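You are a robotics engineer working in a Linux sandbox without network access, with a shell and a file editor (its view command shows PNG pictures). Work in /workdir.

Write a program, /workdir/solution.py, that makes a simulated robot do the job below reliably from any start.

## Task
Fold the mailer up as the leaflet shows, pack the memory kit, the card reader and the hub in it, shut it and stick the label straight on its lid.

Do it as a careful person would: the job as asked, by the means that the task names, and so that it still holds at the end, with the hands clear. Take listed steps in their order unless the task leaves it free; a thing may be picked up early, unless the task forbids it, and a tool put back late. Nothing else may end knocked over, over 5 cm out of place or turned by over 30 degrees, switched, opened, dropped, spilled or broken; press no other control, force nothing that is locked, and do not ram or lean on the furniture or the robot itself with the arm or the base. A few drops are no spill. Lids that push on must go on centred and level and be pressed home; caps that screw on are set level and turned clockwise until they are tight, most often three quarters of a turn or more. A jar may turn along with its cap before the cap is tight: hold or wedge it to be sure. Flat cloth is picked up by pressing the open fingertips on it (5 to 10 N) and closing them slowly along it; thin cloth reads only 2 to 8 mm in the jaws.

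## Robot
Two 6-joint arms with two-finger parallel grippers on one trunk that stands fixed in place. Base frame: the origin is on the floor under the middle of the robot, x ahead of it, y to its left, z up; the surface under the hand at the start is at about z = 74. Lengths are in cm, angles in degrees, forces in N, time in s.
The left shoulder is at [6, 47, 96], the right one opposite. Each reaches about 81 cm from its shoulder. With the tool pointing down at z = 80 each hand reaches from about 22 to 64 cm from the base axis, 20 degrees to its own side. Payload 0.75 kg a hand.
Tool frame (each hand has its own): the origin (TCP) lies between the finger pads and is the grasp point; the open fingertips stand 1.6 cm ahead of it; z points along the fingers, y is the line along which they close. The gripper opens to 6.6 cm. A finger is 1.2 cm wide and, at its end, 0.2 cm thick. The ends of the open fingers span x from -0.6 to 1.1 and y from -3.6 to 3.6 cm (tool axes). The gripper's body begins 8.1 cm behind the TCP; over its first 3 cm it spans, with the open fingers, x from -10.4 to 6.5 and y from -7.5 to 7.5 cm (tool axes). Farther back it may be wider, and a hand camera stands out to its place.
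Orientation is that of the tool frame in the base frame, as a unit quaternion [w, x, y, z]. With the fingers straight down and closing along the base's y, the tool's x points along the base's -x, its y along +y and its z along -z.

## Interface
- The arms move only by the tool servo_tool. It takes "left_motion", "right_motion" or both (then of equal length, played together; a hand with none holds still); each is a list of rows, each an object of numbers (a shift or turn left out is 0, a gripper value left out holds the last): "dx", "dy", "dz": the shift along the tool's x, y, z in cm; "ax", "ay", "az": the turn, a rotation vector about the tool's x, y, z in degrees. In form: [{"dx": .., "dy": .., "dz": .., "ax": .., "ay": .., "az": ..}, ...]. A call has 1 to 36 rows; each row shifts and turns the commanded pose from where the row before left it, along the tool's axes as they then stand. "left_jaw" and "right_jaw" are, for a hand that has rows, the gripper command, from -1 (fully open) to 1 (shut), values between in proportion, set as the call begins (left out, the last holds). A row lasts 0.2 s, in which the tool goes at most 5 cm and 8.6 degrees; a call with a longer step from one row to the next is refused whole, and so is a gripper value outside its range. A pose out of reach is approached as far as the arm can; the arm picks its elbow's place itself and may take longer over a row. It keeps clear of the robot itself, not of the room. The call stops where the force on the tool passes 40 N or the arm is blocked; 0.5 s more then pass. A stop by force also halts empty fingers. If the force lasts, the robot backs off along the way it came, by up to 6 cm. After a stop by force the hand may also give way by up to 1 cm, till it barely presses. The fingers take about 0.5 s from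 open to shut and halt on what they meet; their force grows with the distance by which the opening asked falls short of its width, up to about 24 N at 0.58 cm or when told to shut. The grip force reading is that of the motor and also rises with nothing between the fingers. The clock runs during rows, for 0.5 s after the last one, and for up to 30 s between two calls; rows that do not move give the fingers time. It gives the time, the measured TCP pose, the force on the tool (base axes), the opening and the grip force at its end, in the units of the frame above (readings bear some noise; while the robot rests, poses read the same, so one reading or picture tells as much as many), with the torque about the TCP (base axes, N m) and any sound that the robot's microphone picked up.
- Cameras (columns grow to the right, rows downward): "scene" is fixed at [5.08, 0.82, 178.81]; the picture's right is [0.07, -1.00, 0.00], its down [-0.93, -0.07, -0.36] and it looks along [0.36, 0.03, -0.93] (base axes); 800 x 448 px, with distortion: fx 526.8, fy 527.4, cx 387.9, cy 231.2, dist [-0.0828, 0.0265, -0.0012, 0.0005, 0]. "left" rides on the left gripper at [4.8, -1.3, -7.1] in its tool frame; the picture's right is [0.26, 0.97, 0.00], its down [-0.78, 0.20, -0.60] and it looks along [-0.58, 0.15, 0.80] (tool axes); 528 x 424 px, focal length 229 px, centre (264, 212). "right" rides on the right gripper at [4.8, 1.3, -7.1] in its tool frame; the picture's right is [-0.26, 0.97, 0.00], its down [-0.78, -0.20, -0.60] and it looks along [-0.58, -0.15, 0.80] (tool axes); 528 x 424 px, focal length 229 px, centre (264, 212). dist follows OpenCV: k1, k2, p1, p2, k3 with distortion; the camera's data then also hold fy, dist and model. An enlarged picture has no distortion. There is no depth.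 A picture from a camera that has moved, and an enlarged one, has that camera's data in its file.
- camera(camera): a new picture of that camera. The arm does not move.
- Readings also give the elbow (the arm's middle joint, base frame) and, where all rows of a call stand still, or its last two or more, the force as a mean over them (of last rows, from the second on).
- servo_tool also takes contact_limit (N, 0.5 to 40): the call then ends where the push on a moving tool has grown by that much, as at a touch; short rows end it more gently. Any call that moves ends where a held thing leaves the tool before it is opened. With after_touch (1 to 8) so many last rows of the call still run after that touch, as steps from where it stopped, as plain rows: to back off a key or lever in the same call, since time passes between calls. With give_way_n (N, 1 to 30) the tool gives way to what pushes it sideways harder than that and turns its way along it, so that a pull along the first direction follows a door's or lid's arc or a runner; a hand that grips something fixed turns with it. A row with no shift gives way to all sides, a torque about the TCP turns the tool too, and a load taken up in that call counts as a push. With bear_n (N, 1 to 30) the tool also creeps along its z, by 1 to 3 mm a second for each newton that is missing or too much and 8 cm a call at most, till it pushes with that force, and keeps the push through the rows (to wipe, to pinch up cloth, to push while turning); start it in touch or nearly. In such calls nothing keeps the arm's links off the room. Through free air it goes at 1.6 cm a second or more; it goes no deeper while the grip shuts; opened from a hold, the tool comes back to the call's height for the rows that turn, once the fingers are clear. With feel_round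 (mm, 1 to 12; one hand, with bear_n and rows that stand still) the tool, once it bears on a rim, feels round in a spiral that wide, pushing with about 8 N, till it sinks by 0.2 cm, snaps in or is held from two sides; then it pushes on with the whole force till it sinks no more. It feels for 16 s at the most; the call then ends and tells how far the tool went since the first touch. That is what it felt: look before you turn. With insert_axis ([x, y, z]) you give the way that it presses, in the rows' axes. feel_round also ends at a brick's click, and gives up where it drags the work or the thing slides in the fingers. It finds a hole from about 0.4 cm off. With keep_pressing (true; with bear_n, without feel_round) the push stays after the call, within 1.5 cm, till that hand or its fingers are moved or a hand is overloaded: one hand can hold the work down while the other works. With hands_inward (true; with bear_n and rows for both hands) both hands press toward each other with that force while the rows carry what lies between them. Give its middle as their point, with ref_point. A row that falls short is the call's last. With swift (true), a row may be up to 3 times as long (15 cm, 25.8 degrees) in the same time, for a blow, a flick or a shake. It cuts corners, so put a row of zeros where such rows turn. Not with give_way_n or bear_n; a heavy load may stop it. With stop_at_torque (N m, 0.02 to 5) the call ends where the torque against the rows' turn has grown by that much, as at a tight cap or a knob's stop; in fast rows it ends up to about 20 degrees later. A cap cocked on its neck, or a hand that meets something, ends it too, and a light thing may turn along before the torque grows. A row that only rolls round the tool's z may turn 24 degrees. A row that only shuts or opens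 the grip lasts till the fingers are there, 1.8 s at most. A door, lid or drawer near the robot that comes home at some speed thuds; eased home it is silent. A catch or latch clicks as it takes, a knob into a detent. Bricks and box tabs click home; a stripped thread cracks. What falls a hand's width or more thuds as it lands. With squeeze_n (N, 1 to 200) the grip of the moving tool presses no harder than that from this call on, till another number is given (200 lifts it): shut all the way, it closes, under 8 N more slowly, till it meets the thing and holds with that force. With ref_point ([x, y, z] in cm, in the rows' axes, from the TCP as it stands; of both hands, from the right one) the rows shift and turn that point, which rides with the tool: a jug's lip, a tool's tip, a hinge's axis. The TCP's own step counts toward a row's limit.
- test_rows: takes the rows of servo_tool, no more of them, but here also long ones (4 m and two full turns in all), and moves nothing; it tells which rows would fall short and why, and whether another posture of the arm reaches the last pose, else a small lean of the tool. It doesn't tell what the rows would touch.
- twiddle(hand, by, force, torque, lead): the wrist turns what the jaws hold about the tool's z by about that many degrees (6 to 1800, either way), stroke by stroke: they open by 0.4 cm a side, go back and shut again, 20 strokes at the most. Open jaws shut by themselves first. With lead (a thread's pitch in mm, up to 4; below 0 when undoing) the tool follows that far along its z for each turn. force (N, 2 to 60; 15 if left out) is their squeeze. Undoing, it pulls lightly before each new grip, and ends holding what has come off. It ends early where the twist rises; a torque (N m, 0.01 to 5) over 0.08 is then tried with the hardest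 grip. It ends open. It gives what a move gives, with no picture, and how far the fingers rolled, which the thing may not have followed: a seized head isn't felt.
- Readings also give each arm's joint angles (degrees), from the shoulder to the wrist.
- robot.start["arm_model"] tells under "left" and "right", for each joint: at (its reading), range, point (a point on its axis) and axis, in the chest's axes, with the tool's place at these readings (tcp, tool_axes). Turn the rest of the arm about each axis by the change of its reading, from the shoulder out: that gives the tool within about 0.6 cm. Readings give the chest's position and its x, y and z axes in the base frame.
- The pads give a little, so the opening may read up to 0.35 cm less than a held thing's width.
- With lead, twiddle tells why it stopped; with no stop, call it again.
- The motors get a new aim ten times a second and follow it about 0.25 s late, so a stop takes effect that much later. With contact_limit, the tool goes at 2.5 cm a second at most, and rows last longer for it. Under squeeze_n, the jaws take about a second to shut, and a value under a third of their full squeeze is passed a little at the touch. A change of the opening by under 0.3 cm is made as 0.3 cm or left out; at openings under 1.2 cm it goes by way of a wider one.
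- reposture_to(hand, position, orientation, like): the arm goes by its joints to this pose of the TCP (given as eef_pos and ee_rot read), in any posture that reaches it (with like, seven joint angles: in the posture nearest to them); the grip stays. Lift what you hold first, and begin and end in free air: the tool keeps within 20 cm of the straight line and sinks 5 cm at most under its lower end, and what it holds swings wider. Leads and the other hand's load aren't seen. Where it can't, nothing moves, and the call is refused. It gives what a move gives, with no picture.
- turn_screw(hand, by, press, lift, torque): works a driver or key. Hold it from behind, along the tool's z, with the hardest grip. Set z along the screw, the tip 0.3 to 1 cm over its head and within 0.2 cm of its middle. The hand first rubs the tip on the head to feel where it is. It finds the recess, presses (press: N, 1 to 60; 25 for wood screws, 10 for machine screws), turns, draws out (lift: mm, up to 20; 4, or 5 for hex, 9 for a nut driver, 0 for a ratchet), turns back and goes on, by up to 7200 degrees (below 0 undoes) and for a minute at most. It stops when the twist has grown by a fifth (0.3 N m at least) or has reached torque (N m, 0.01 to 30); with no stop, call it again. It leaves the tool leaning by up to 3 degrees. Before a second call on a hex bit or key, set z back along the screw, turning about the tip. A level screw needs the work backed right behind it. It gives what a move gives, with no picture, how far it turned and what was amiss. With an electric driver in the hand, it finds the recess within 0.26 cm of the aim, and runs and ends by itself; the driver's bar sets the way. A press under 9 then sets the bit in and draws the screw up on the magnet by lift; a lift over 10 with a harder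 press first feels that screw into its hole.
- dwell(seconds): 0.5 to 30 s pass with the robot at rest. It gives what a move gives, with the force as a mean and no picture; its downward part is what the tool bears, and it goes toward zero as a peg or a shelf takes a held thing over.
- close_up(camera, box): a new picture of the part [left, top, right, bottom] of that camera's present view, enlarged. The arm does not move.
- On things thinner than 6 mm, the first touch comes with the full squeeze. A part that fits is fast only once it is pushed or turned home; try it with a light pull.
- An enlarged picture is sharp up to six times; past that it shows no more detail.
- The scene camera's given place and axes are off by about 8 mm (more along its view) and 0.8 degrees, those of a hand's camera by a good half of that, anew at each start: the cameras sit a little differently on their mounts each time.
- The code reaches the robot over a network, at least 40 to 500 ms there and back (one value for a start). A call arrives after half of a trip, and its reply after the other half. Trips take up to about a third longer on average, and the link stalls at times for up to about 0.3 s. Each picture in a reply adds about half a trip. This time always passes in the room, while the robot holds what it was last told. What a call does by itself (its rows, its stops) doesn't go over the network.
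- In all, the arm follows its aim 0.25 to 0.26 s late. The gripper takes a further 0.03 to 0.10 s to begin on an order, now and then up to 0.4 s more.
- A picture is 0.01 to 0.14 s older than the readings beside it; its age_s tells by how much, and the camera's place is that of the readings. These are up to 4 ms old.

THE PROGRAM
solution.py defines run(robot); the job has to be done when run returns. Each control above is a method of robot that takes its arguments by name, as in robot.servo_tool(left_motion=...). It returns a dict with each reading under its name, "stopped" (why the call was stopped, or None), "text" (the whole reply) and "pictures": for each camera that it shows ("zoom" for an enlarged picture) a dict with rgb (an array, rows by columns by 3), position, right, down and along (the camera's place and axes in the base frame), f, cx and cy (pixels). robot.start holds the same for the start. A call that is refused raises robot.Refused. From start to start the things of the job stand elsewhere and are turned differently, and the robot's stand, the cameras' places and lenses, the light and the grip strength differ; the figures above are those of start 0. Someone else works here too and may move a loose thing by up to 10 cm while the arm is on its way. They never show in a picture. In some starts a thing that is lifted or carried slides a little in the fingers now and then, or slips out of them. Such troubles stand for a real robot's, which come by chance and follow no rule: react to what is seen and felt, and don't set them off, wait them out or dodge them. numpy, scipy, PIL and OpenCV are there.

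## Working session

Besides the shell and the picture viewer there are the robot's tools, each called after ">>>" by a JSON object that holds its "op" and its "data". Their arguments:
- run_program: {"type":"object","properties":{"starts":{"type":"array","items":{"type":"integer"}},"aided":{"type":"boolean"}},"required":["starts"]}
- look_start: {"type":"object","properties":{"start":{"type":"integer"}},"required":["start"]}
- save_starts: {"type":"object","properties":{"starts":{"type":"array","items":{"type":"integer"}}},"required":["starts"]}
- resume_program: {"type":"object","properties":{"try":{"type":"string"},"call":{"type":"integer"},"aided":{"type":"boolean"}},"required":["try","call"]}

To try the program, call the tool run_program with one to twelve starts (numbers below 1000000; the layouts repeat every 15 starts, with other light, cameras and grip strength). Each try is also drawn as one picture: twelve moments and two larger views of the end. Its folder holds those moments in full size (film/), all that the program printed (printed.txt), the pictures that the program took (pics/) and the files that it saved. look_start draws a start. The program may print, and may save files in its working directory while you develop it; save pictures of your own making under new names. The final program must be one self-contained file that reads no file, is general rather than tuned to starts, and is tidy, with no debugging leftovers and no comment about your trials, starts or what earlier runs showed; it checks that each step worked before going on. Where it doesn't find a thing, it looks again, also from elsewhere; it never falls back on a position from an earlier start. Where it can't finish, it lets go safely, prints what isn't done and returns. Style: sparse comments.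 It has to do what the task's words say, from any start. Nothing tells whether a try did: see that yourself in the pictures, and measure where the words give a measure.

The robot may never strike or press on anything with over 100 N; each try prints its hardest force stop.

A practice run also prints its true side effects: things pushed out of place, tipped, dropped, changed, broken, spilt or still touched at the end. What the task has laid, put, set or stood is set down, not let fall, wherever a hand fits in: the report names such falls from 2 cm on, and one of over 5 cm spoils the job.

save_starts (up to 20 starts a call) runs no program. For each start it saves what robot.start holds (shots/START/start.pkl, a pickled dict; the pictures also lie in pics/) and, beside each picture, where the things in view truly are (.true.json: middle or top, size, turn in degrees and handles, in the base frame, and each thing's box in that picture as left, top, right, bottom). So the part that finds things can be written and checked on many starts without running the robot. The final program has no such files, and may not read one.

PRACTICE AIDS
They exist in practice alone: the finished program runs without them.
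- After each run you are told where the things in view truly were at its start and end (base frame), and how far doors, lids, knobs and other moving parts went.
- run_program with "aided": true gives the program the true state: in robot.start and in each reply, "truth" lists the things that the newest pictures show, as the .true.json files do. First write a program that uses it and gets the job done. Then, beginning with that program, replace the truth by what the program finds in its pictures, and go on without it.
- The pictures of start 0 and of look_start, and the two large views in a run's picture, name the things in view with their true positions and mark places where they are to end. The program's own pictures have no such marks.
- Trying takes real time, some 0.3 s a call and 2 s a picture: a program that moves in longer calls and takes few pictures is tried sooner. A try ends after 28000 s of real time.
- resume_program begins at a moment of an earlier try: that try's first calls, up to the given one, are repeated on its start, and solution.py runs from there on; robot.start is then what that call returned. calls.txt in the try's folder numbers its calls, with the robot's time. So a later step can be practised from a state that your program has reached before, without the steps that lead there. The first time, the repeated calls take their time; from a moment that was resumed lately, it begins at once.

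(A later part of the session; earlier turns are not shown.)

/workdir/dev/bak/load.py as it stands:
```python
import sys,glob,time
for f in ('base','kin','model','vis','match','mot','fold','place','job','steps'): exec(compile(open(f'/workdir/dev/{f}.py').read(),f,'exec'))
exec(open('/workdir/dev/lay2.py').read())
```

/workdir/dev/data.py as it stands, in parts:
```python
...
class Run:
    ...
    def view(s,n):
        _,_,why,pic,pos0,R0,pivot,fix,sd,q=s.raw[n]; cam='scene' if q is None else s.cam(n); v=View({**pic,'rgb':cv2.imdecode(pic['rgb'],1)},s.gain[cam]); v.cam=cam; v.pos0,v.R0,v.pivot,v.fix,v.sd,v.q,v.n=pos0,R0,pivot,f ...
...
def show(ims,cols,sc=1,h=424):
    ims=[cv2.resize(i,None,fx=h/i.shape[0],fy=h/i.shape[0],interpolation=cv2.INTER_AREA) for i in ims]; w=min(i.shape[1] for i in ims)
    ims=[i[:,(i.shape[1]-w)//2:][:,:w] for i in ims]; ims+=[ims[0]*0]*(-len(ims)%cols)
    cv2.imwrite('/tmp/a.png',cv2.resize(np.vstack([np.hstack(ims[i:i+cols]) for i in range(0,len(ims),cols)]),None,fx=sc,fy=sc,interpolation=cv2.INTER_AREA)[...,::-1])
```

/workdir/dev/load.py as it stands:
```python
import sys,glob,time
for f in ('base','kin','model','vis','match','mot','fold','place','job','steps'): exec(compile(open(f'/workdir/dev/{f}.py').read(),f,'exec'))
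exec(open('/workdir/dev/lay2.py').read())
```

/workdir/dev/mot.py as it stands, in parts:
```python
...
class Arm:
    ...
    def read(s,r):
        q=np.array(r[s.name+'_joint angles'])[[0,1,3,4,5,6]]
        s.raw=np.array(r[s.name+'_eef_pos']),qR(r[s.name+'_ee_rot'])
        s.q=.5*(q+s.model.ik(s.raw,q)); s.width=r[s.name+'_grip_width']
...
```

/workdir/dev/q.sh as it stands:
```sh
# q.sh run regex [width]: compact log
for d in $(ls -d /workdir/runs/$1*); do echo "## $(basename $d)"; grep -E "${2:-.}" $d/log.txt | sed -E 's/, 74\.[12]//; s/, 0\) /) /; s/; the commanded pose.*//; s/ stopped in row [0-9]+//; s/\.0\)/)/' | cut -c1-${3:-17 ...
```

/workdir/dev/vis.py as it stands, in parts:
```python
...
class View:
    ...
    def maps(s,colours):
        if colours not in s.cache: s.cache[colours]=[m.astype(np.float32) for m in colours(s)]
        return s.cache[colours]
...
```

>>> {"op": "run_program", "data": {"starts": [15,16,19,20,23,10], "aided": true}}

```text
start 15: the program ran to its end; ended at 994 s after 591 calls; force stops 0; side effects: none; picture: runs/079_start15/film.png
truly, at the start (base frame, cm): mailer middle [33.1, 8.8, 74.1], turned -71.0 degrees; memory kit middle [41.6, 40.1, 75.2], turned 67.0 degrees; mailer inside top [33.4, 8.9, 74.3], turned -71.0 degrees; card reader middle [48.6, 37.1, 75.2], turned 67.0 degrees; hub middle [55.6, 34.1, 75.2], turned 67.0 degrees; label middle [46.3, -39.5, 81.5], turned -59.0 degrees; mailer right outer wall middle [37.1, -3.1, 74.1], turned to -0.0 degrees (shut 90.0, open 0.0); mailer right wall top middle [38.2, -6.5, 74.1], turned to 0.0 degrees (shut 90.0, open 0.0); mailer right front ear middle [28.6, -4.7, 74.1], turned to -0.0 degrees (shut 90.0, open 0.0); mailer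 right inner wall middle [39.3, -9.9, 74.1], turned to 0.0 degrees (shut 90.0, open 0.0); mailer right back ear middle [44.8, 0.7, 74.1], turned to 0.0 degrees (shut 90.0, open 0.0); mailer front wall middle [24.9, 6.1, 74.1], turned to 0.0 degrees (shut 90.0, open 0.0); mailer back wall middle [41.3, 11.6, 74.1], turned to -0.0 degrees (shut 90.0, open 0.0); mailer right lid wing middle [52.7, 4.2, 74.1], turned to 0.0 degrees (shut 90.0, open 0.0); mailer lid middle [49.3, 14.3, 74.1], turned to -0.0 degrees (shut 90.0, open 0.0); mailer left front ear middle [21.4, 16.9, 74.1], turned to -0.0 degrees (shut 90.0, open 0.0)
truly, at the end (base frame, cm): mailer middle [36.5, 3.2, 74.2], turned -93.0 degrees; memory kit middle [36.5, 4.0, 75.1], turned 87.0 degrees; mailer inside top [36.9, 3.2, 74.3], turned -93.0 degrees; card reader middle [48.6, 37.1, 75.2], turned 67.0 degrees; hub middle [55.6, 34.1, 75.2], turned 67.0 degrees; label middle [46.3, -39.5, 81.5], turned -59.0 degrees; mailer right wall top middle [36.0, -5.8, 80.6], turned to 94.8 degrees (shut 90.0, open 0.0); mailer right lid wing middle [43.2, -5.5, 86.2], turned to 88.7 degrees (shut 90.0, open 0.0); mailer right outer wall middle [35.9, -6.1, 77.4], turned to 89.6 degrees (shut 90.0, open 0.0); mailer right inner wall middle [36.0, -5.4, 77.4], turned to 85.2 degrees (shut 90.0, open 0.0); mailer right back ear middle [39.0, -6.0, 77.3], turned to 89.5 degrees (shut 90.0, open 0.0); mailer lid middle [45.5, 2.7, 84.6], turned to -40.3 degrees (shut 90.0, open 0.0); mailer tuck flap middle [47.8, 2.5, 91.2], turned to 64.7 degrees (shut 90.0, open 0.0); mailer front wall middle [31.1, 3.5, 77.4], turned to 89.0 degrees (shut 90.0, open 0.0); mailer back wall middle [42.0, 2.9, 77.4], turned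 to 88.9 degrees (shut 90.0, open 0.0); mailer left lid wing middle [44.2, 11.0, 86.2], turned to 89.6 degrees (shut 90.0, open 0.0)
truly, parts that move: mailer right outer wall turns from 90 (shut) to 0 (open) degrees: -0 at the start, -0 to 90.3 on the way, 89.6 at the end; mailer right wall top turns from 90 (shut) to 0 (open) degrees: 0 at the start, 0 to 98.3 on the way, 94.8 at the end; mailer right front ear turns from 90 (shut) to 0 (open) degrees: -0 at the start, -23.5 to 171.4 on the way, 89.5 at the end; mailer right inner wall turns from 90 (shut) to 0 (open) degrees: 0 at the start, -0.1 to 106.2 on the way, 85.2 at the end; mailer right back ear turns from 90 (shut) to 0 (open) degrees: 0 at the start, -78.5 to 161.7 on the way, 89.5 at the end; mailer front wall turns from 90 (shut) to 0 (open) degrees: 0 at the start, 0 to 145 on the way, 89 at the end; mailer back wall turns from 90 (shut) to 0 (open) degrees: -0 at the start, -0 to 115.3 on the way, 88.9 at the end; mailer right lid wing turns from 90 (shut) to 0 (open) degrees: 0 at the start, -2.4 to 172 on the way, 88.7 at the end

start 16: the program ran to its end; ended at 1049 s after 656 calls; force stops 0; side effects: none; picture: runs/079_start16/film.png
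truly, at the start (base frame, cm): mailer middle [36.8, 7.6, 74.1], turned -113.0 degrees; memory kit middle [42.0, 39.2, 75.2], turned 92.0 degrees; mailer inside top [37.2, 7.4, 74.3], turned -113.0 degrees; card reader middle [49.6, 39.4, 75.2], turned 92.0 degrees; hub middle [57.2, 39.7, 75.2], turned 92.0 degrees; label middle [43.1, -29.7, 81.5], turned -119.0 degrees; mailer right outer wall middle [31.9, -4.0, 74.1], turned to -0.0 degrees (shut 90.0, open 0.0); mailer right wall top middle [30.5, -7.3, 74.1], turned to 0.0 degrees (shut 90.0, open 0.0); mailer right back ear middle [40.2, -6.2, 74.1], turned to 0.0 degrees (shut 90.0, open 0.0); mailer right inner wall middle [29.1, -10.6, 74.1], turned to 0.0 degrees (shut 90.0, open 0.0); mailer right front ear middle [24.5, 0.4, 74.1], turned to -0.0 degrees (shut 90.0, open 0.0); mailer back wall middle [44.8, 4.2, 74.1], turned to -0.0 degrees (shut 90.0, open 0.0); mailer right lid wing middle [48.5, -8.8, 74.1], turned to 0.0 degrees (shut 90.0, open 0.0); mailer front wall middle [28.8, 10.9, 74.1], turned to 0.0 degrees (shut 90.0, open 0.0); mailer lid middle [52.6, 0.9, 74.1], turned to -0.0 degrees (shut 90.0, open 0.0); mailer left back ear middle [49.1, 14.8, 74.1], turned to 0.0 degrees (shut 90.0, open 0.0)
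truly, at the end (base frame, cm): mailer middle [31.2, 2.6, 74.2], turned -93.0 degrees; memory kit middle [42.0, 39.2, 75.2], turned 92.0 degrees; mailer inside top [31.6, 2.6, 74.3], turned -93.0 degrees; card reader middle [49.6, 39.4, 75.2], turned 92.0 degrees; hub middle [57.2, 39.7, 75.2], turned 92.0 degrees; label middle [43.1, -29.7, 81.5], turned -119.0 degrees; mailer right wall top middle [30.7, -6.4, 80.6], turned to 94.9 degrees (shut 90.0, open 0.0); mailer right lid wing middle [37.7, -6.0, 86.2], turned to 88.8 degrees (shut 90.0, open 0.0); mailer right outer wall middle [30.7, -6.7, 77.4], turned to 89.6 degrees (shut 90.0, open 0.0); mailer right inner wall middle [30.7, -6.1, 77.4], turned to 85.4 degrees (shut 90.0, open 0.0); mailer right back ear middle [33.7, -6.6, 77.3], turned to 89.5 degrees (shut 90.0, open 0.0); mailer lid middle [40.0, 2.1, 84.7], turned to -39.6 degrees (shut 90.0, open 0.0); mailer tuck flap middle [42.0, 2.0, 91.2], turned to 67.5 degrees (shut 90.0, open 0.0); mailer front wall middle [25.7, 2.9, 77.4], turned to 89.5 degrees (shut 90.0, open 0.0); mailer back wall middle [36.6, 2.3, 77.4], turned to 89.5 degrees (shut 90.0, open 0.0); mailer left lid wing middle [38.6, 10.4, 86.2], turned to 89.2 degrees (shut 90.0, open 0.0)
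truly, parts that move: mailer right outer wall turns from 90 (shut) to 0 (open) degrees: -0 at the start, -0 to 90.4 on the way, 89.6 at the end; mailer right wall top turns from 90 (shut) to 0 (open) degrees: 0 at the start, 0 to 98.3 on the way, 94.9 at the end; mailer right back ear turns from 90 (shut) to 0 (open) degrees: 0 at the start, -78.2 to 160.9 on the way, 89.5 at the end; mailer right inner wall turns from 90 (shut) to 0 (open) degrees: 0 at the start, 0 to 104.8 on the way, 85.4 at the end; mailer right front ear turns from 90 (shut) to 0 (open) degrees: -0 at the start, -10.7 to 172 on the way, 89.5 at the end; mailer back wall turns from 90 (shut) to 0 (open) degrees: -0 at the start, -0 to 113.4 on the way, 89.5 at the end; mailer right lid wing turns from 90 (shut) to 0 (open) degrees: 0 at the start, -1.8 to 172 on the way, 88.8 at the end; mailer front wall turns from 90 (shut) to 0 (open) degrees: 0 at the start, 0 to 140.2 on the way, 89.5 at the end

start 19: the program ran to its end; ended at 1890 s after 1113 calls; force stops 7, the hardest at 42 N; side effects: post memory is still touched; picture: runs/079_start19/film.png
truly, at the start (base frame, cm): mailer middle [37.6, 14.1, 74.1], turned -63.0 degrees; memory kit middle [42.9, 51.1, 75.2], turned -125.0 degrees; mailer inside top [38.0, 14.3, 74.3], turned -63.0 degrees; card reader middle [36.7, 55.5, 75.2], turned -125.0 degrees; hub middle [30.5, 59.9, 75.2], turned -125.0 degrees; label middle [43.3, -23.1, 81.5], turned -122.0 degrees; mailer right front ear middle [35.3, 0.1, 74.1], turned to -0.0 degrees (shut 90.0, open 0.0); mailer front wall middle [30.0, 10.1, 74.1], turned to 0.0 degrees (shut 90.0, open 0.0); mailer right outer wall middle [43.4, 2.9, 74.1], turned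 to -0.0 degrees (shut 90.0, open 0.0); mailer right wall top middle [45.1, -0.3, 74.1], turned to 0.0 degrees (shut 90.0, open 0.0); mailer right inner wall middle [46.7, -3.4, 74.1], turned to 0.0 degrees (shut 90.0, open 0.0); mailer left front ear middle [24.8, 20.3, 74.1], turned to -0.0 degrees (shut 90.0, open 0.0); mailer right back ear middle [50.4, 7.9, 74.1], turned to 0.0 degrees (shut 90.0, open 0.0); mailer left inner wall middle [28.6, 31.6, 74.1], turned to 0.0 degrees (shut 90.0, open 0.0); order tray middle [36.7, 55.5, 74.4], turned -125.0 degrees; mailer back wall middle [45.3, 18.1, 74.1], turned to -0.0 degrees (shut 90.0, open 0.0)
truly, at the end (base frame, cm): mailer middle [55.0, -1.1, 74.1], turned -112.0 degrees; memory kit middle [31.4, 2.5, 74.8], turned 89.0 degrees; card reader middle [36.7, 55.5, 75.2], turned -125.0 degrees; hub middle [30.5, 59.9, 75.2], turned -125.0 degrees; label middle [43.3, -23.0, 81.5], turned -122.0 degrees; mailer front wall middle [50.1, 0.9, 77.4], turned to 90.8 degrees (shut 90.0, open 0.0); mailer left wall top middle [58.4, 7.3, 80.6], turned to 93.5 degrees (shut 90.0, open 0.0); mailer left outer wall middle [58.5, 7.6, 77.4], turned to 89.6 degrees (shut 90.0, open 0.0); mailer right inner wall middle [51.8, -9.1, 77.4], turned to 88.4 degrees (shut 90.0, open 0.0); mailer right outer wall middle [51.6, -9.8, 77.4], turned to 89.6 degrees (shut 90.0, open 0.0); mailer right wall top middle [51.7, -9.5, 80.6], turned to 91.0 degrees (shut 90.0, open 0.0); mailer back wall middle [60.0, -3.1, 77.4], turned to 90.2 degrees (shut 90.0, open 0.0); mailer lid middle [62.6, -4.1, 85.1], turned to -32.4 degrees (shut 90.0, open 0.0); mailer tuck flap middle [64.0, -4.7, 92.1], turned to 58.7 degrees (shut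 90.0, open 0.0); mailer leaflet middle [77.3, 14.2, 87.3], turned -89.0 degrees; mailer right lid wing middle [57.7, -11.0, 86.4], turned to 89.4 degrees (shut 90.0, open 0.0)
truly, parts that move: mailer right front ear turns from 90 (shut) to 0 (open) degrees: -0 at the start, -20.5 to 168.5 on the way, 89.5 at the end; mailer front wall turns from 90 (shut) to 0 (open) degrees: 0 at the start, 0 to 144 on the way, 90.8 at the end; mailer right outer wall turns from 90 (shut) to 0 (open) degrees: -0 at the start, -0 to 90.5 on the way, 89.6 at the end; mailer right wall top turns from 90 (shut) to 0 (open) degrees: 0 at the start, 0 to 98.3 on the way, 91 at the end; mailer right inner wall turns from 90 (shut) to 0 (open) degrees: 0 at the start, 0 to 111.2 on the way, 88.4 at the end; mailer left front ear turns from 90 (shut) to 0 (open) degrees: -0 at the start, -20.5 to 167 on the way, 89.5 at the end; mailer right back ear turns from 90 (shut) to 0 (open) degrees: 0 at the start, -41.5 to 162.5 on the way, 89.5 at the end; mailer left inner wall turns from 90 (shut) to 0 (open) degrees: 0 at the start, -0.1 to 103.7 on the way, 85.8 at the end

start 20: the program ran to its end; ended at 1326 s after 918 calls; force stops 1, the hardest at 40 N; side effects: none; picture: runs/079_start20/film.png
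truly, at the start (base frame, cm): mailer middle [34.3, 8.9, 74.1], turned -129.0 degrees; memory kit middle [45.7, 40.2, 75.2], turned 146.0 degrees; mailer inside top [34.6, 8.6, 74.3], turned -129.0 degrees; card reader middle [50.0, 46.5, 75.2], turned 146.0 degrees; hub middle [54.2, 52.8, 75.2], turned 146.0 degrees; label middle [45.6, -25.8, 81.5], turned -100.0 degrees; mailer right outer wall middle [26.4, -1.0, 74.1], turned to -0.0 degrees (shut 90.0, open 0.0); mailer right wall top middle [24.2, -3.8, 74.1], turned to 0.0 degrees (shut 90.0, open 0.0); mailer right back ear middle [33.8, -5.3, 74.1], turned to 0.0 degrees (shut 90.0, open 0.0); mailer right inner wall middle [22.0, -6.5, 74.1], turned to 0.0 degrees (shut 90.0, open 0.0); mailer right front ear middle [20.5, 5.3, 74.1], turned to -0.0 degrees (shut 90.0, open 0.0); mailer back wall middle [41.0, 3.5, 74.1], turned to -0.0 degrees (shut 90.0, open 0.0); order tray middle [50.0, 46.5, 74.4], turned 146.0 degrees; mailer right lid wing middle [41.0, -10.1, 74.1], turned to 0.0 degrees (shut 90.0, open 0.0); mailer front wall middle [27.5, 14.3, 74.1], turned to 0.0 degrees (shut 90.0, open 0.0); mailer lid middle [47.7, -1.8, 74.1], turned to -0.0 degrees (shut 90.0, open 0.0)
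truly, at the end (base frame, cm): mailer middle [30.9, 35.2, 74.6], turned -102.0 degrees; memory kit middle [32.7, 10.6, 74.8], turned 86.0 degrees; mailer inside top [31.2, 35.1, 74.8], turned -102.0 degrees; card reader middle [50.0, 46.5, 75.2], turned 146.0 degrees; hub middle [54.2, 52.8, 75.2], turned 146.0 degrees; label middle [45.6, -25.8, 81.5], turned -100.0 degrees; mailer right lid wing middle [35.7, 24.3, 86.2], turned to 69.0 degrees (shut 90.0, open 0.0); mailer right wall top middle [29.0, 26.0, 80.7], turned to 80.8 degrees (shut 90.0, open 0.0); mailer right outer wall middle [28.9, 25.9, 77.4], turned to 89.6 degrees (shut 90.0, open 0.0); mailer tuck flap middle [41.1, 32.2, 91.9], turned to 64.7 degrees (shut 90.0, open 0.0); mailer lid middle [39.3, 32.9, 85.2], turned to -37.5 degrees (shut 90.0, open 0.0); mailer back wall middle [36.1, 33.9, 77.9], turned to 89.4 degrees (shut 90.0, open 0.0); mailer front wall middle [25.5, 36.1, 77.8], turned to 89.3 degrees (shut 90.0, open 0.0); label feeder middle [49.8, -26.5, 77.7], turned -100.0 degrees; mailer left lid wing middle [39.1, 41.2, 87.1], turned to 89.1 degrees (shut 90.0, open 0.0)
truly, parts that move: mailer right outer wall turns from 90 (shut) to 0 (open) degrees: -0 at the start, -0 to 90.4 on the way, 89.6 at the end; mailer right wall top turns from 90 (shut) to 0 (open) degrees: 0 at the start, -0.3 to 98.5 on the way, 80.8 at the end; mailer right back ear turns from 90 (shut) to 0 (open) degrees: 0 at the start, -46.3 to 162.5 on the way, 89.5 at the end; mailer right inner wall turns from 90 (shut) to 0 (open) degrees: 0 at the start, 0 to 107.7 on the way, 98.5 at the end; mailer right front ear turns from 90 (shut) to 0 (open) degrees: -0 at the start, -21.1 to 170.6 on the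 way, 89.5 at the end; mailer back wall turns from 90 (shut) to 0 (open) degrees: -0 at the start, -0 to 114.4 on the way, 89.4 at the end; mailer right lid wing turns from 90 (shut) to 0 (open) degrees: 0 at the start, 0 to 172 on the way, 69 at the end; mailer front wall turns from 90 (shut) to 0 (open) degrees: 0 at the start, 0 to 144.1 on the way, 89.3 at the end

start 23: the program ran to its end; ended at 1023 s after 567 calls; force stops 0; side effects: none; picture: runs/079_start23/film.png
truly, at the start (base frame, cm): mailer middle [37.3, -8.7, 74.1], turned -109.0 degrees; memory kit middle [52.2, 21.3, 75.2], turned 172.0 degrees; mailer inside top [37.7, -8.9, 74.3], turned -109.0 degrees; card reader middle [53.2, 28.8, 75.2], turned 172.0 degrees; hub middle [54.2, 36.3, 75.2], turned 172.0 degrees; label middle [42.3, -41.3, 81.5], turned -69.0 degrees; mailer right outer wall middle [33.3, -20.7, 74.1], turned to -0.0 degrees (shut 90.0, open 0.0); mailer right front ear middle [25.6, -16.8, 74.1], turned to -0.0 degrees (shut 90.0, open 0.0); mailer front wall middle [29.1, -6.0, 74.1], turned to 0.0 degrees (shut 90.0, open 0.0); mailer right wall top middle [32.1, -24.1, 74.1], turned to 0.0 degrees (shut 90.0, open 0.0); mailer right back ear middle [41.7, -22.2, 74.1], turned to 0.0 degrees (shut 90.0, open 0.0); mailer right inner wall middle [31.0, -27.4, 74.1], turned to 0.0 degrees (shut 90.0, open 0.0); mailer back wall middle [45.5, -11.5, 74.1], turned to -0.0 degrees (shut 90.0, open 0.0); mailer left inner wall middle [43.6, 10.0, 74.1], turned to 0.0 degrees (shut 90.0, open 0.0); mailer left front ear middle [32.8, 4.8, 74.1], turned to -0.0 degrees (shut 90.0, open 0.0); mailer left wall top middle [42.4, 6.6, 74.1], turned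 to 0.0 degrees (shut 90.0, open 0.0)
truly, at the end (base frame, cm): mailer middle [36.2, 2.9, 74.2], turned -94.0 degrees; memory kit middle [52.2, 21.3, 75.2], turned 172.0 degrees; mailer inside top [36.6, 2.9, 74.3], turned -94.0 degrees; card reader middle [53.2, 28.8, 75.2], turned 172.0 degrees; hub middle [54.2, 36.3, 75.2], turned 172.0 degrees; label middle [42.3, -41.3, 81.5], turned -69.0 degrees; mailer right wall top middle [35.5, -6.1, 80.6], turned to 94.8 degrees (shut 90.0, open 0.0); mailer right lid wing middle [43.0, -5.9, 86.1], turned to 87.6 degrees (shut 90.0, open 0.0); mailer right outer wall middle [35.5, -6.4, 77.4], turned to 89.6 degrees (shut 90.0, open 0.0); mailer right inner wall middle [35.6, -5.7, 77.4], turned to 85.0 degrees (shut 90.0, open 0.0); mailer right back ear middle [38.6, -6.3, 77.3], turned to 89.5 degrees (shut 90.0, open 0.0); mailer lid middle [45.3, 2.3, 84.4], turned to -43.2 degrees (shut 90.0, open 0.0); mailer tuck flap middle [47.9, 2.1, 90.9], turned to 64.7 degrees (shut 90.0, open 0.0); mailer front wall middle [30.8, 3.3, 77.4], turned to 89.5 degrees (shut 90.0, open 0.0); mailer back wall middle [41.6, 2.5, 77.4], turned to 89.3 degrees (shut 90.0, open 0.0); mailer left lid wing middle [44.1, 10.5, 86.1], turned to 91.1 degrees (shut 90.0, open 0.0)
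truly, parts that move: mailer right outer wall turns from 90 (shut) to 0 (open) degrees: -0 at the start, -0 to 90.4 on the way, 89.6 at the end; mailer right front ear turns from 90 (shut) to 0 (open) degrees: -0 at the start, -18.6 to 171.8 on the way, 89.5 at the end; mailer front wall turns from 90 (shut) to 0 (open) degrees: 0 at the start, 0 to 143.3 on the way, 89.5 at the end; mailer right wall top turns from 90 (shut) to 0 (open) degrees: 0 at the start, -0.2 to 98.3 on the way, 94.8 at the end; mailer right back ear turns from 90 (shut) to 0 (open) degrees: 0 at the start, -78.8 to 162.8 on the way, 89.5 at the end; mailer right inner wall turns from 90 (shut) to 0 (open) degrees: 0 at the start, -0.1 to 106.8 on the way, 85 at the end; mailer back wall turns from 90 (shut) to 0 (open) degrees: -0 at the start, -0 to 107.7 on the way, 89.3 at the end; mailer left inner wall turns from 90 (shut) to 0 (open) degrees: 0 at the start, -0.1 to 106.7 on the way, 85.8 at the end

start 10: the program ran to its end; ended at 1095 s after 622 calls; force stops 0; side effects: none; picture: runs/079_start10/film.png
truly, at the start (base frame, cm): mailer middle [33.6, -12.5, 74.1], turned -66.0 degrees; memory kit middle [36.1, 35.0, 75.2], turned 68.0 degrees; mailer inside top [33.9, -12.3, 74.3], turned -66.0 degrees; card reader middle [43.1, 32.2, 75.2], turned 68.0 degrees; hub middle [50.2, 29.3, 75.2], turned 68.0 degrees; label middle [45.1, -41.2, 81.5], turned -72.0 degrees; mailer back wall middle [41.5, -8.9, 74.1], turned to -0.0 degrees (shut 90.0, open 0.0); mailer right back ear middle [46.0, -19.4, 74.1], turned to 0.0 degrees (shut 90.0, open 0.0); mailer right outer wall middle [38.7, -24.0, 74.1], turned to -0.0 degrees (shut 90.0, open 0.0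); mailer right wall top middle [40.2, -27.2, 74.1], turned to 0.0 degrees (shut 90.0, open 0.0); mailer front wall middle [25.7, -16.0, 74.1], turned to 0.0 degrees (shut 90.0, open 0.0); mailer right front ear middle [30.4, -26.3, 74.1], turned to -0.0 degrees (shut 90.0, open 0.0); mailer lid middle [49.2, -5.5, 74.1], turned to -0.0 degrees (shut 90.0, open 0.0); mailer right lid wing middle [53.5, -15.1, 74.1], turned to 0.0 degrees (shut 90.0, open 0.0); mailer right inner wall middle [41.6, -30.5, 74.1], turned to 0.0 degrees (shut 90.0, open 0.0); mailer left back ear middle [36.7, 1.4, 74.1], turned to 0.0 degrees (shut 90.0, open 0.0)
truly, at the end (base frame, cm): mailer middle [32.3, -1.0, 74.1], turned -92.0 degrees; memory kit middle [32.8, -0.1, 75.1], turned 87.0 degrees; mailer inside top [32.7, -1.0, 74.3], turned -92.0 degrees; card reader middle [43.1, 32.2, 75.2], turned 68.0 degrees; hub middle [50.2, 29.3, 75.2], turned 68.0 degrees; label middle [45.1, -41.2, 81.5], turned -72.0 degrees; mailer right wall top middle [31.9, -10.0, 80.6], turned to 94.5 degrees (shut 90.0, open 0.0); mailer right lid wing middle [39.1, -9.5, 86.2], turned to 89.5 degrees (shut 90.0, open 0.0); mailer right outer wall middle [31.9, -10.3, 77.4], turned to 89.6 degrees (shut 90.0, open 0.0); mailer lid middle [41.3, -1.3, 84.6], turned to -40.7 degrees (shut 90.0, open 0.0); mailer tuck flap middle [43.4, -1.4, 91.0], turned to 69.6 degrees (shut 90.0, open 0.0); mailer front wall middle [26.8, -0.7, 77.4], turned to 89.1 degrees (shut 90.0, open 0.0); mailer back wall middle [37.7, -1.2, 77.4], turned to 88.9 degrees (shut 90.0, open 0.0); mailer left lid wing middle [39.8, 6.9, 86.2], turned to 91.0 degrees (shut 90.0, open 0.0); mailer left wall top middle [32.6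, 8.1, 80.6], turned to 93.5 degrees (shut 90.0, open 0.0); mailer left inner wall middle [32.6, 7.7, 77.4], turned to 85.8 degrees (shut 90.0, open 0.0)
truly, parts that move: mailer back wall turns from 90 (shut) to 0 (open) degrees: -0 at the start, -0 to 113.8 on the way, 88.9 at the end; mailer right back ear turns from 90 (shut) to 0 (open) degrees: 0 at the start, -78.8 to 161.1 on the way, 89.5 at the end; mailer right outer wall turns from 90 (shut) to 0 (open) degrees: -0 at the start, -0 to 90.4 on the way, 89.6 at the end; mailer right wall top turns from 90 (shut) to 0 (open) degrees: 0 at the start, 0 to 98.4 on the way, 94.5 at the end; mailer front wall turns from 90 (shut) to 0 (open) degrees: 0 at the start, 0 to 145.5 on the way, 89.1 at the end; mailer right front ear turns from 90 (shut) to 0 (open) degrees: -0 at the start, -24.9 to 172 on the way, 89.5 at the end; mailer lid turns from 90 (shut) to 0 (open) degrees: -0 at the start, -85.6 to 87 on the way, -40.7 at the end; mailer right lid wing turns from 90 (shut) to 0 (open) degrees: 0 at the start, -2.8 to 172 on the way, 89.5 at the end
```

```bash
cd /workdir/dev; for s in 15 16 23 10; do echo "#$s"; grep -E "^==" ../runs/079_start$s/log.txt | sed -E 's/== [0-9]+ \[([0-9]+)\].*/\1/' | tr '\n' ' '; echo; awk '/packing the memory/{f=1} f' ../runs/079_start$s/log.txt | head -22 | cut -c1-170; tail -2 ../runs/079_start$s/log.txt | cut -c1-200; done
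```

```text
#15
0 0 1 1 2 3 4 5 6 7 7 7 8 8 8 9 10 11 12 12 
== 19 [12] packing the memory kit call 539 t909
   fit sight_item memory kit x=41.9 y=39.6 yaw=66.6 z=74.4 46 0.56 true (41.6, 40.1, 75.2, 67.0, 0)
   fit sight_item memory kit x=42.0 y=39.6 yaw=66.4 z=74.3 49 0.60 true (41.6, 40.1, 75.2, 67.0, 0)
   fit in_hand memory kit x=37.0 y=2.7 z=82.8 yaw=87.0 pitch=-0 57 0.88 true (36.6, 3.3, 83.7, 87.0, 0)
   fit locate memory kit x=36.9 y=3.5 yaw=-93.7 z=74.3 43 0.52 true (36.5, 4.0, 75.1, 87.0, 0)
  pack t953 (36.5, 3.2, 74.2, -93.0, 0) d(0.2 -0.2 -0.8) lid=(-40) flap=(66) topR=95(85) topL=94(85)
== 20 [12] packing the memory kit call 566 t953
   fit sight_item memory kit x=42.0 y=39.6 yaw=66.4 z=74.3 0 0.00 true (36.5, 4.0, 75.1, 87.0, 0)
   fit locate memory kit x=58.0 y=62.8 yaw=-177.0 z=74.3 31 0.19 true (36.5, 4.0, 75.1, 87.0, 0)
   fit sight_item memory kit x=58.0 y=62.8 yaw=183.0 z=74.3 0 0.00 true (36.5, 4.0, 75.1, 87.0, 0)
   fit locate memory kit x=58.3 y=62.8 yaw=-174.1 z=74.3 33 0.20 true (36.5, 4.0, 75.1, 87.0, 0)
   fit sight_item memory kit x=58.3 y=62.8 yaw=185.9 z=74.3 0 0.00 true (36.5, 4.0, 75.1, 87.0, 0)
   fit locate memory kit x=57.5 y=62.7 yaw=-178.2 z=74.3 34 0.21 true (36.5, 4.0, 75.1, 87.0, 0)
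   fit sight_item memory kit x=57.5 y=62.7 yaw=181.8 z=74.3 0 0.00 true (36.5, 4.0, 75.1, 87.0, 0)
   fit locate memory kit x=57.3 y=62.7 yaw=-179.1 z=74.3 37 0.23 true (36.5, 4.0, 75.1, 87.0, 0)
STUCK the memory kit does not stay in sight
   fit locate memory kit x=57.3 y=62.7 yaw=-179.1 z=74.3 37 0.23 true (36.5, 4.0, 75.1, 87.0, 0)
STUCK the memory kit does not stay in sight
#16
0 0 1 1 2 3 4 5 6 7 6 7 6 7 8 8 8 9 10 11 12 
== 21 [12] packing the memory kit call 631 t1005
   fit sight_item memory kit x=41.7 y=39.3 yaw=91.8 z=74.4 28 0.34 true (42.0, 39.2, 75.2, 92.0, 0)
   fit locate memory kit x=41.9 y=39.5 yaw=-88.0 z=74.3 127 0.77 true (42.0, 39.2, 75.2, 92.0, 0)
   fit sight_item memory kit x=41.8 y=39.2 yaw=91.7 z=74.3 27 0.33 true (42.0, 39.2, 75.2, 92.0, 0)
   fit locate memory kit x=41.9 y=39.4 yaw=-87.9 z=74.3 127 0.77 true (42.0, 39.2, 75.2, 92.0, 0)
   fit sight_item memory kit x=41.8 y=39.3 yaw=91.7 z=74.3 26 0.32 true (42.0, 39.2, 75.2, 92.0, 0)
   fit locate memory kit x=41.9 y=39.5 yaw=-88.0 z=74.3 138 0.84 true (42.0, 39.2, 75.2, 92.0, 0)
   fit sight_item memory kit x=41.7 y=39.3 yaw=91.8 z=74.3 27 0.33 true (42.0, 39.2, 75.2, 92.0, 0)
   fit locate memory kit x=41.9 y=39.5 yaw=-88.0 z=74.3 134 0.82 true (42.0, 39.2, 75.2, 92.0, 0)
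STUCK the memory kit does not stay in sight
   fit locate memory kit x=41.9 y=39.5 yaw=-88.0 z=74.3 134 0.82 true (42.0, 39.2, 75.2, 92.0, 0)
STUCK the memory kit does not stay in sight
#23
0 0 1 1 2 3 4 5 6 7 7 7 8 8 8 9 10 11 12 
== 19 [12] packing the memory kit call 542 t978
   fit sight_item memory kit x=53.1 y=60.5 yaw=219.4 z=74.4 12 0.15 true (52.2, 21.3, 75.2, 172.0, 0)
   fit locate memory kit x=52.9 y=59.3 yaw=-139.8 z=74.3 26 0.16 true (52.2, 21.3, 75.2, 172.0, 0)
   fit sight_item memory kit x=53.1 y=60.6 yaw=219.1 z=74.3 14 0.17 true (52.2, 21.3, 75.2, 172.0, 0)
   fit locate memory kit x=53.0 y=59.2 yaw=-139.4 z=74.3 28 0.17 true (52.2, 21.3, 75.2, 172.0, 0)
   fit sight_item memory kit x=53.0 y=60.7 yaw=218.9 z=74.3 16 0.20 true (52.2, 21.3, 75.2, 172.0, 0)
   fit locate memory kit x=53.0 y=59.4 yaw=-139.7 z=74.3 28 0.17 true (52.2, 21.3, 75.2, 172.0, 0)
   fit sight_item memory kit x=53.2 y=60.8 yaw=219.7 z=74.3 13 0.16 true (52.2, 21.3, 75.2, 172.0, 0)
   fit locate memory kit x=52.7 y=59.2 yaw=-139.6 z=74.3 26 0.16 true (52.2, 21.3, 75.2, 172.0, 0)
STUCK the memory kit does not stay in sight
   fit locate memory kit x=52.7 y=59.2 yaw=-139.6 z=74.3 26 0.16 true (52.2, 21.3, 75.2, 172.0, 0)
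STUCK the memory kit does not stay in sight
#10
0 0 1 1 2 3 4 5 6 7 7 7 8 8 8 9 10 11 12 12 
== 19 [12] packing the memory kit call 571 t1008
   fit sight_item memory kit x=35.6 y=34.6 yaw=68.0 z=74.4 46 0.56 true (36.1, 35.0, 75.2, 68.0, 0)
   fit sight_item memory kit x=35.6 y=34.5 yaw=68.1 z=74.4 61 0.78 true (36.1, 35.0, 75.2, 68.0, 0)
   fit in_hand memory kit x=31.7 y=-1.4 z=82.6 yaw=87.2 pitch=-1 55 0.87 true (32.2, -0.7, 83.5, 87.0, 0)
   fit locate memory kit x=33.2 y=-1.0 yaw=-110.0 z=74.3 14 0.17 true (32.8, -0.1, 75.1, 87.0, 0)
  pack t1054 (32.3, -1.0, 74.1, -92.0, 0) d(-0.5 -0.3 -0.7) flap=(72) innerR=85(99) topL=94(83) innerL=86(73)
== 20 [12] packing the memory kit call 597 t1054
   fit sight_item memory kit x=35.6 y=34.5 yaw=68.1 z=74.4 0 0.00 true (32.8, -0.1, 75.1, 87.0, 0)
   fit locate memory kit x=51.6 y=56.5 yaw=-138.9 z=74.3 35 0.21 true (32.8, -0.1, 75.1, 87.0, 0)
   fit sight_item memory kit x=51.3 y=57.0 yaw=217.1 z=74.3 14 0.17 true (32.8, -0.1, 75.1, 87.0, 0)
   fit locate memory kit x=51.9 y=56.6 yaw=-138.7 z=74.3 31 0.19 true (32.8, -0.1, 75.1, 87.0, 0)
   fit sight_item memory kit x=51.7 y=57.0 yaw=217.4 z=74.3 14 0.17 true (32.8, -0.1, 75.1, 87.0, 0)
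   fit locate memory kit x=51.9 y=56.6 yaw=-140.1 z=74.3 35 0.21 true (32.8, -0.1, 75.1, 87.0, 0)
   fit sight_item memory kit x=51.5 y=57.2 yaw=216.8 z=74.3 15 0.18 true (32.8, -0.1, 75.1, 87.0, 0)
   fit locate memory kit x=51.5 y=56.6 yaw=-140.4 z=74.3 34 0.21 true (32.8, -0.1, 75.1, 87.0, 0)
STUCK the memory kit does not stay in sight
   fit locate memory kit x=51.5 y=56.6 yaw=-140.4 z=74.3 34 0.21 true (32.8, -0.1, 75.1, 87.0, 0)
STUCK the memory kit does not stay in sight
```

```bash
cd /workdir/dev; for s in 19 20; do echo "#$s"; grep -E "^==" ../runs/079_start$s/log.txt | sed -E 's/== [0-9]+ \[([0-9]+)\].*/\1/' | tr '\n' ' '; echo; awk '/packing the memory/{f=1} f' ../runs/079_start$s/log.txt | head -14 | cut -c1-190; done; for s in 15 16 19 20 23 10; do head -7 ../runs/079_start$s/log.txt | grep fit | cut -c8-120; done
cat > v6.py <<'E'
exec(open('/workdir/dev/data.py').read())
ims=[]; cols=int(sys.argv[1])
for spec in sys.argv[2:]:
    name,why,i=spec.split(':'); r=Run(name); n=[k for k,v in r.raw.items() if v[2]==why][int(i)]; v=r.view(n); ims.append(v.pic['rgb'])
    if os.environ.get('M'):
        a,b,_=v.maps(item_colours); ims.append(np.uint8(255*np.dstack([a,b*.6,v.maps(hues)[0]])))
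show(ims,cols,float(os.environ.get('S',.8)))
E
M=1 python v6.py 4 079_start15:look_in_box:0 079_start10:look_in_box:0 079_start16:sight_item:0 079_start23:overlook:0 079_start23:overlook:1 079_start23:sight_item:0
```

```text
#19
0 0 1 1 2 3 4 5 6 7 7 7 8 8 8 9 10 11 12 12 1 1 10 1 1 1 9 9 1 
== 19 [12] packing the memory kit call 593 t1025
   move x=32.1 y=10.2 yaw=-93.4 > x=32.0 y=10.0 yaw=-90.0
   grip carry 0.23 [-0.   0.2  0. ]
  position t1046 (31.8, 9.7, 74.1, -90.0, 0) d(-0.1 0.1 -0.2) front=(90) topR=80(89) innerR=99(82)
   fit sight_item memory kit x=42.7 y=51.2 yaw=234.8 z=74.3 82 1.00 true (42.9, 51.1, 75.2, -125.0, 0)
   fit sight_item memory kit x=42.5 y=51.1 yaw=235.1 z=74.3 81 0.99 true (42.9, 51.1, 75.2, -125.0, 0)
   fit in_hand memory kit x=32.4 y=9.9 z=82.7 yaw=90.5 pitch=-0 61 0.91 true (32.3, 10.2, 83.6, 90.0, 0)
   fit locate memory kit x=32.8 y=10.7 yaw=-89.7 z=74.3 42 0.51 true (32.7, 10.8, 75.1, 90.0, 0)
  pack t1097 (32.4, 10.2, 74.1, -91.0, 0) d(-0.1 0.1 0.5) flap=(66) topR=80(89) innerR=99(82)
== 20 [12] packing the memory kit call 637 t1097
   fit sight_item memory kit x=42.5 y=51.1 yaw=235.1 z=74.3 0 0.00 true (32.7, 10.8, 75.1, 90.0, 0)
   fit locate memory kit x=32.9 y=7.9 yaw=-89.3 z=74.3 30 0.61 true (32.7, 10.8, 75.1, 90.0, 0)
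   fit sight_item memory kit x=32.7 y=10.7 yaw=90.3 z=74.3 49 0.60 true (32.7, 10.8, 75.1, 90.0, 0)
   fit sight_item memory kit x=32.8 y=10.3 yaw=90.0 z=74.5 57 0.70 true (32.8, 10.4, 75.3, 90.0, 2)
#20
0 0 1 1 2 2 3 4 5 6 7 7 7 8 8 8 9 10 11 12 12 7 10 10 12 
== 20 [12] packing the memory kit call 595 t927
   fit sight_item memory kit x=45.6 y=39.7 yaw=145.4 z=74.5 65 0.79 true (45.7, 40.2, 75.2, 146.0, 0)
   fit sight_item memory kit x=45.5 y=39.7 yaw=145.6 z=74.4 66 0.80 true (45.7, 40.2, 75.2, 146.0, 0)
   fit in_hand memory kit x=32.1 y=9.5 z=82.5 yaw=86.9 pitch=0 57 0.89 true (32.7, 10.1, 83.5, 87.0, 0)
   fit locate memory kit x=32.8 y=9.9 yaw=-109.9 z=74.3 17 0.21 true (32.7, 10.8, 75.1, 86.0, 0)
  pack t967 (32.4, 10.2, 74.1, -93.0, 0) d(-0.5 -0.4 -0.6) flap=(65) topL=94(85)
== 21 [12] packing the memory kit call 622 t967
   fit sight_item memory kit x=45.5 y=39.7 yaw=145.6 z=74.4 0 0.00 true (32.7, 10.8, 75.1, 86.0, 0)
   fit locate memory kit x=32.2 y=6.7 yaw=-94.7 z=74.3 19 0.47 true (32.7, 10.8, 75.1, 86.0, 0)
   fit locate memory kit x=46.5 y=67.9 yaw=-131.9 z=74.3 15 0.06 true (32.7, 10.8, 75.1, 86.0, 0)
   fit locate memory kit x=32.2 y=10.4 yaw=-94.2 z=74.3 78 0.95 true (32.7, 10.8, 75.1, 86.0, 0)
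   fit sight_item memory kit x=32.1 y=10.3 yaw=86.4 z=74.3 41 0.50 true (32.7, 10.8, 75.1, 86.0, 0)
   fit sight_item memory kit x=32.2 y=10.3 yaw=86.3 z=74.2 55 0.67 true (32.7, 10.8, 75.1, 86.0, 0)
   fit in_hand memory kit x=32.1 y=9.8 z=82.3 yaw=86.4 pitch=-0 58 0.89 true (32.7, 10.5, 83.3, 86.0, 0)
locate memory kit x=42.1 y=39.7 yaw=-113.2 z=74.4 151 0.92 true (41.6, 40.1, 75.2, 67.0, 0)
locate card reader x=49.2 y=36.6 yaw=-112.8 z=74.4 74 0.53 true (48.6, 37.1, 75.2, 67.0, 0)
locate hub x=56.7 y=33.6 yaw=-113.8 z=74.4 55 0.40 true (55.6, 34.1, 75.2, 67.0, 0)
locate label x=45.9 y=-39.5 yaw=-60.0 z=81.5 111 0.93 true (46.3, -39.5, 81.5, -59.0, 0)
survey order tray x=49.1 y=36.7 yaw=-113.3 z=74.0 297 0.83 true (48.6, 37.1, 74.4, 67.0, 0)
locate memory kit x=41.9 y=39.4 yaw=-88.0 z=74.4 125 0.76 true (42.0, 39.2, 75.2, 92.0, 0)
locate card reader x=49.6 y=39.7 yaw=-87.6 z=74.4 78 0.56 true (49.6, 39.4, 75.2, 92.0, 0)
locate hub x=57.7 y=40.1 yaw=-89.1 z=74.4 99 0.73 true (57.2, 39.7, 75.2, 92.0, 0)
locate label x=43.1 y=-29.4 yaw=-118.3 z=81.5 113 0.94 true (43.1, -29.7, 81.5, -119.0, 0)
survey order tray x=49.6 y=39.8 yaw=-88.0 z=74.0 331 0.92 true (49.6, 39.4, 74.4, 92.0, 0)
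locate memory kit x=42.7 y=51.3 yaw=-125.0 z=74.4 135 0.82 true (42.9, 51.1, 75.2, -125.0, 0)
locate card reader x=36.4 y=55.8 yaw=-124.4 z=74.4 108 0.77 true (36.7, 55.5, 75.2, -125.0, 0)
locate hub x=30.0 y=60.6 yaw=-125.1 z=74.4 112 0.95 true (30.5, 59.9, 75.2, -125.0, 0)
locate label x=43.1 y=-23.0 yaw=-121.4 z=81.5 67 0.56 true (43.3, -23.1, 81.5, -122.0, 0)
survey order tray x=36.5 y=55.6 yaw=-124.9 z=74.0 294 0.92 true (36.7, 55.5, 74.4, -125.0, 0)
locate memory kit x=45.7 y=39.8 yaw=-34.1 z=74.4 127 0.77 true (45.7, 40.2, 75.2, 146.0, 0)
locate card reader x=50.1 y=46.1 yaw=-33.9 z=74.4 119 0.85 true (50.0, 46.5, 75.2, 146.0, 0)
locate hub x=54.5 y=52.6 yaw=-34.5 z=74.4 132 0.97 true (54.2, 52.8, 75.2, 146.0, 0)
locate label x=44.5 y=-26.4 yaw=-99.7 z=81.5 117 0.97 true (45.6, -25.8, 81.5, -100.0, 0)
survey order tray x=49.8 y=46.1 yaw=-34.5 z=74.0 323 0.90 true (50.0, 46.5, 74.4, 146.0, 0)
locate memory kit x=52.9 y=59.0 yaw=-139.2 z=74.4 26 0.16 true (52.2, 21.3, 75.2, 172.0, 0)
locate card reader x=54.3 y=28.5 yaw=-8.7 z=74.4 65 0.46 true (53.2, 28.8, 75.2, 172.0, 0)
locate hub x=55.1 y=36.3 yaw=-7.8 z=74.4 89 0.65 true (54.2, 36.3, 75.2, 172.0, 0)
locate label x=42.2 y=-41.4 yaw=-69.8 z=81.5 77 0.64 true (42.3, -41.3, 81.5, -69.0, 0)
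survey order tray x=55.0 y=36.2 yaw=-8.1 z=74.0 124 0.34 true (53.2, 28.8, 74.4, 172.0, 0)
locate memory kit x=35.7 y=34.5 yaw=-112.2 z=74.4 100 0.80 true (36.1, 35.0, 75.2, 68.0, 0)
locate card reader x=42.8 y=31.6 yaw=-111.4 z=74.4 44 0.31 true (43.1, 32.2, 75.2, 68.0, 0)
locate hub x=50.0 y=28.8 yaw=-113.9 z=74.4 36 0.26 true (50.2, 29.3, 75.2, 68.0, 0)
locate card reader x=42.7 y=31.7 yaw=-111.5 z=74.3 48 0.34 true (43.1, 32.2, 75.2, 68.0, 0)
locate card reader x=42.9 y=31.8 yaw=-112.1 z=74.3 132 0.63 true (43.1, 32.2, 75.2, 68.0, 0)
locate label x=44.1 y=-41.6 yaw=-72.5 z=81.5 114 0.95 true (45.1, -41.2, 81.5, -72.0, 0)
```

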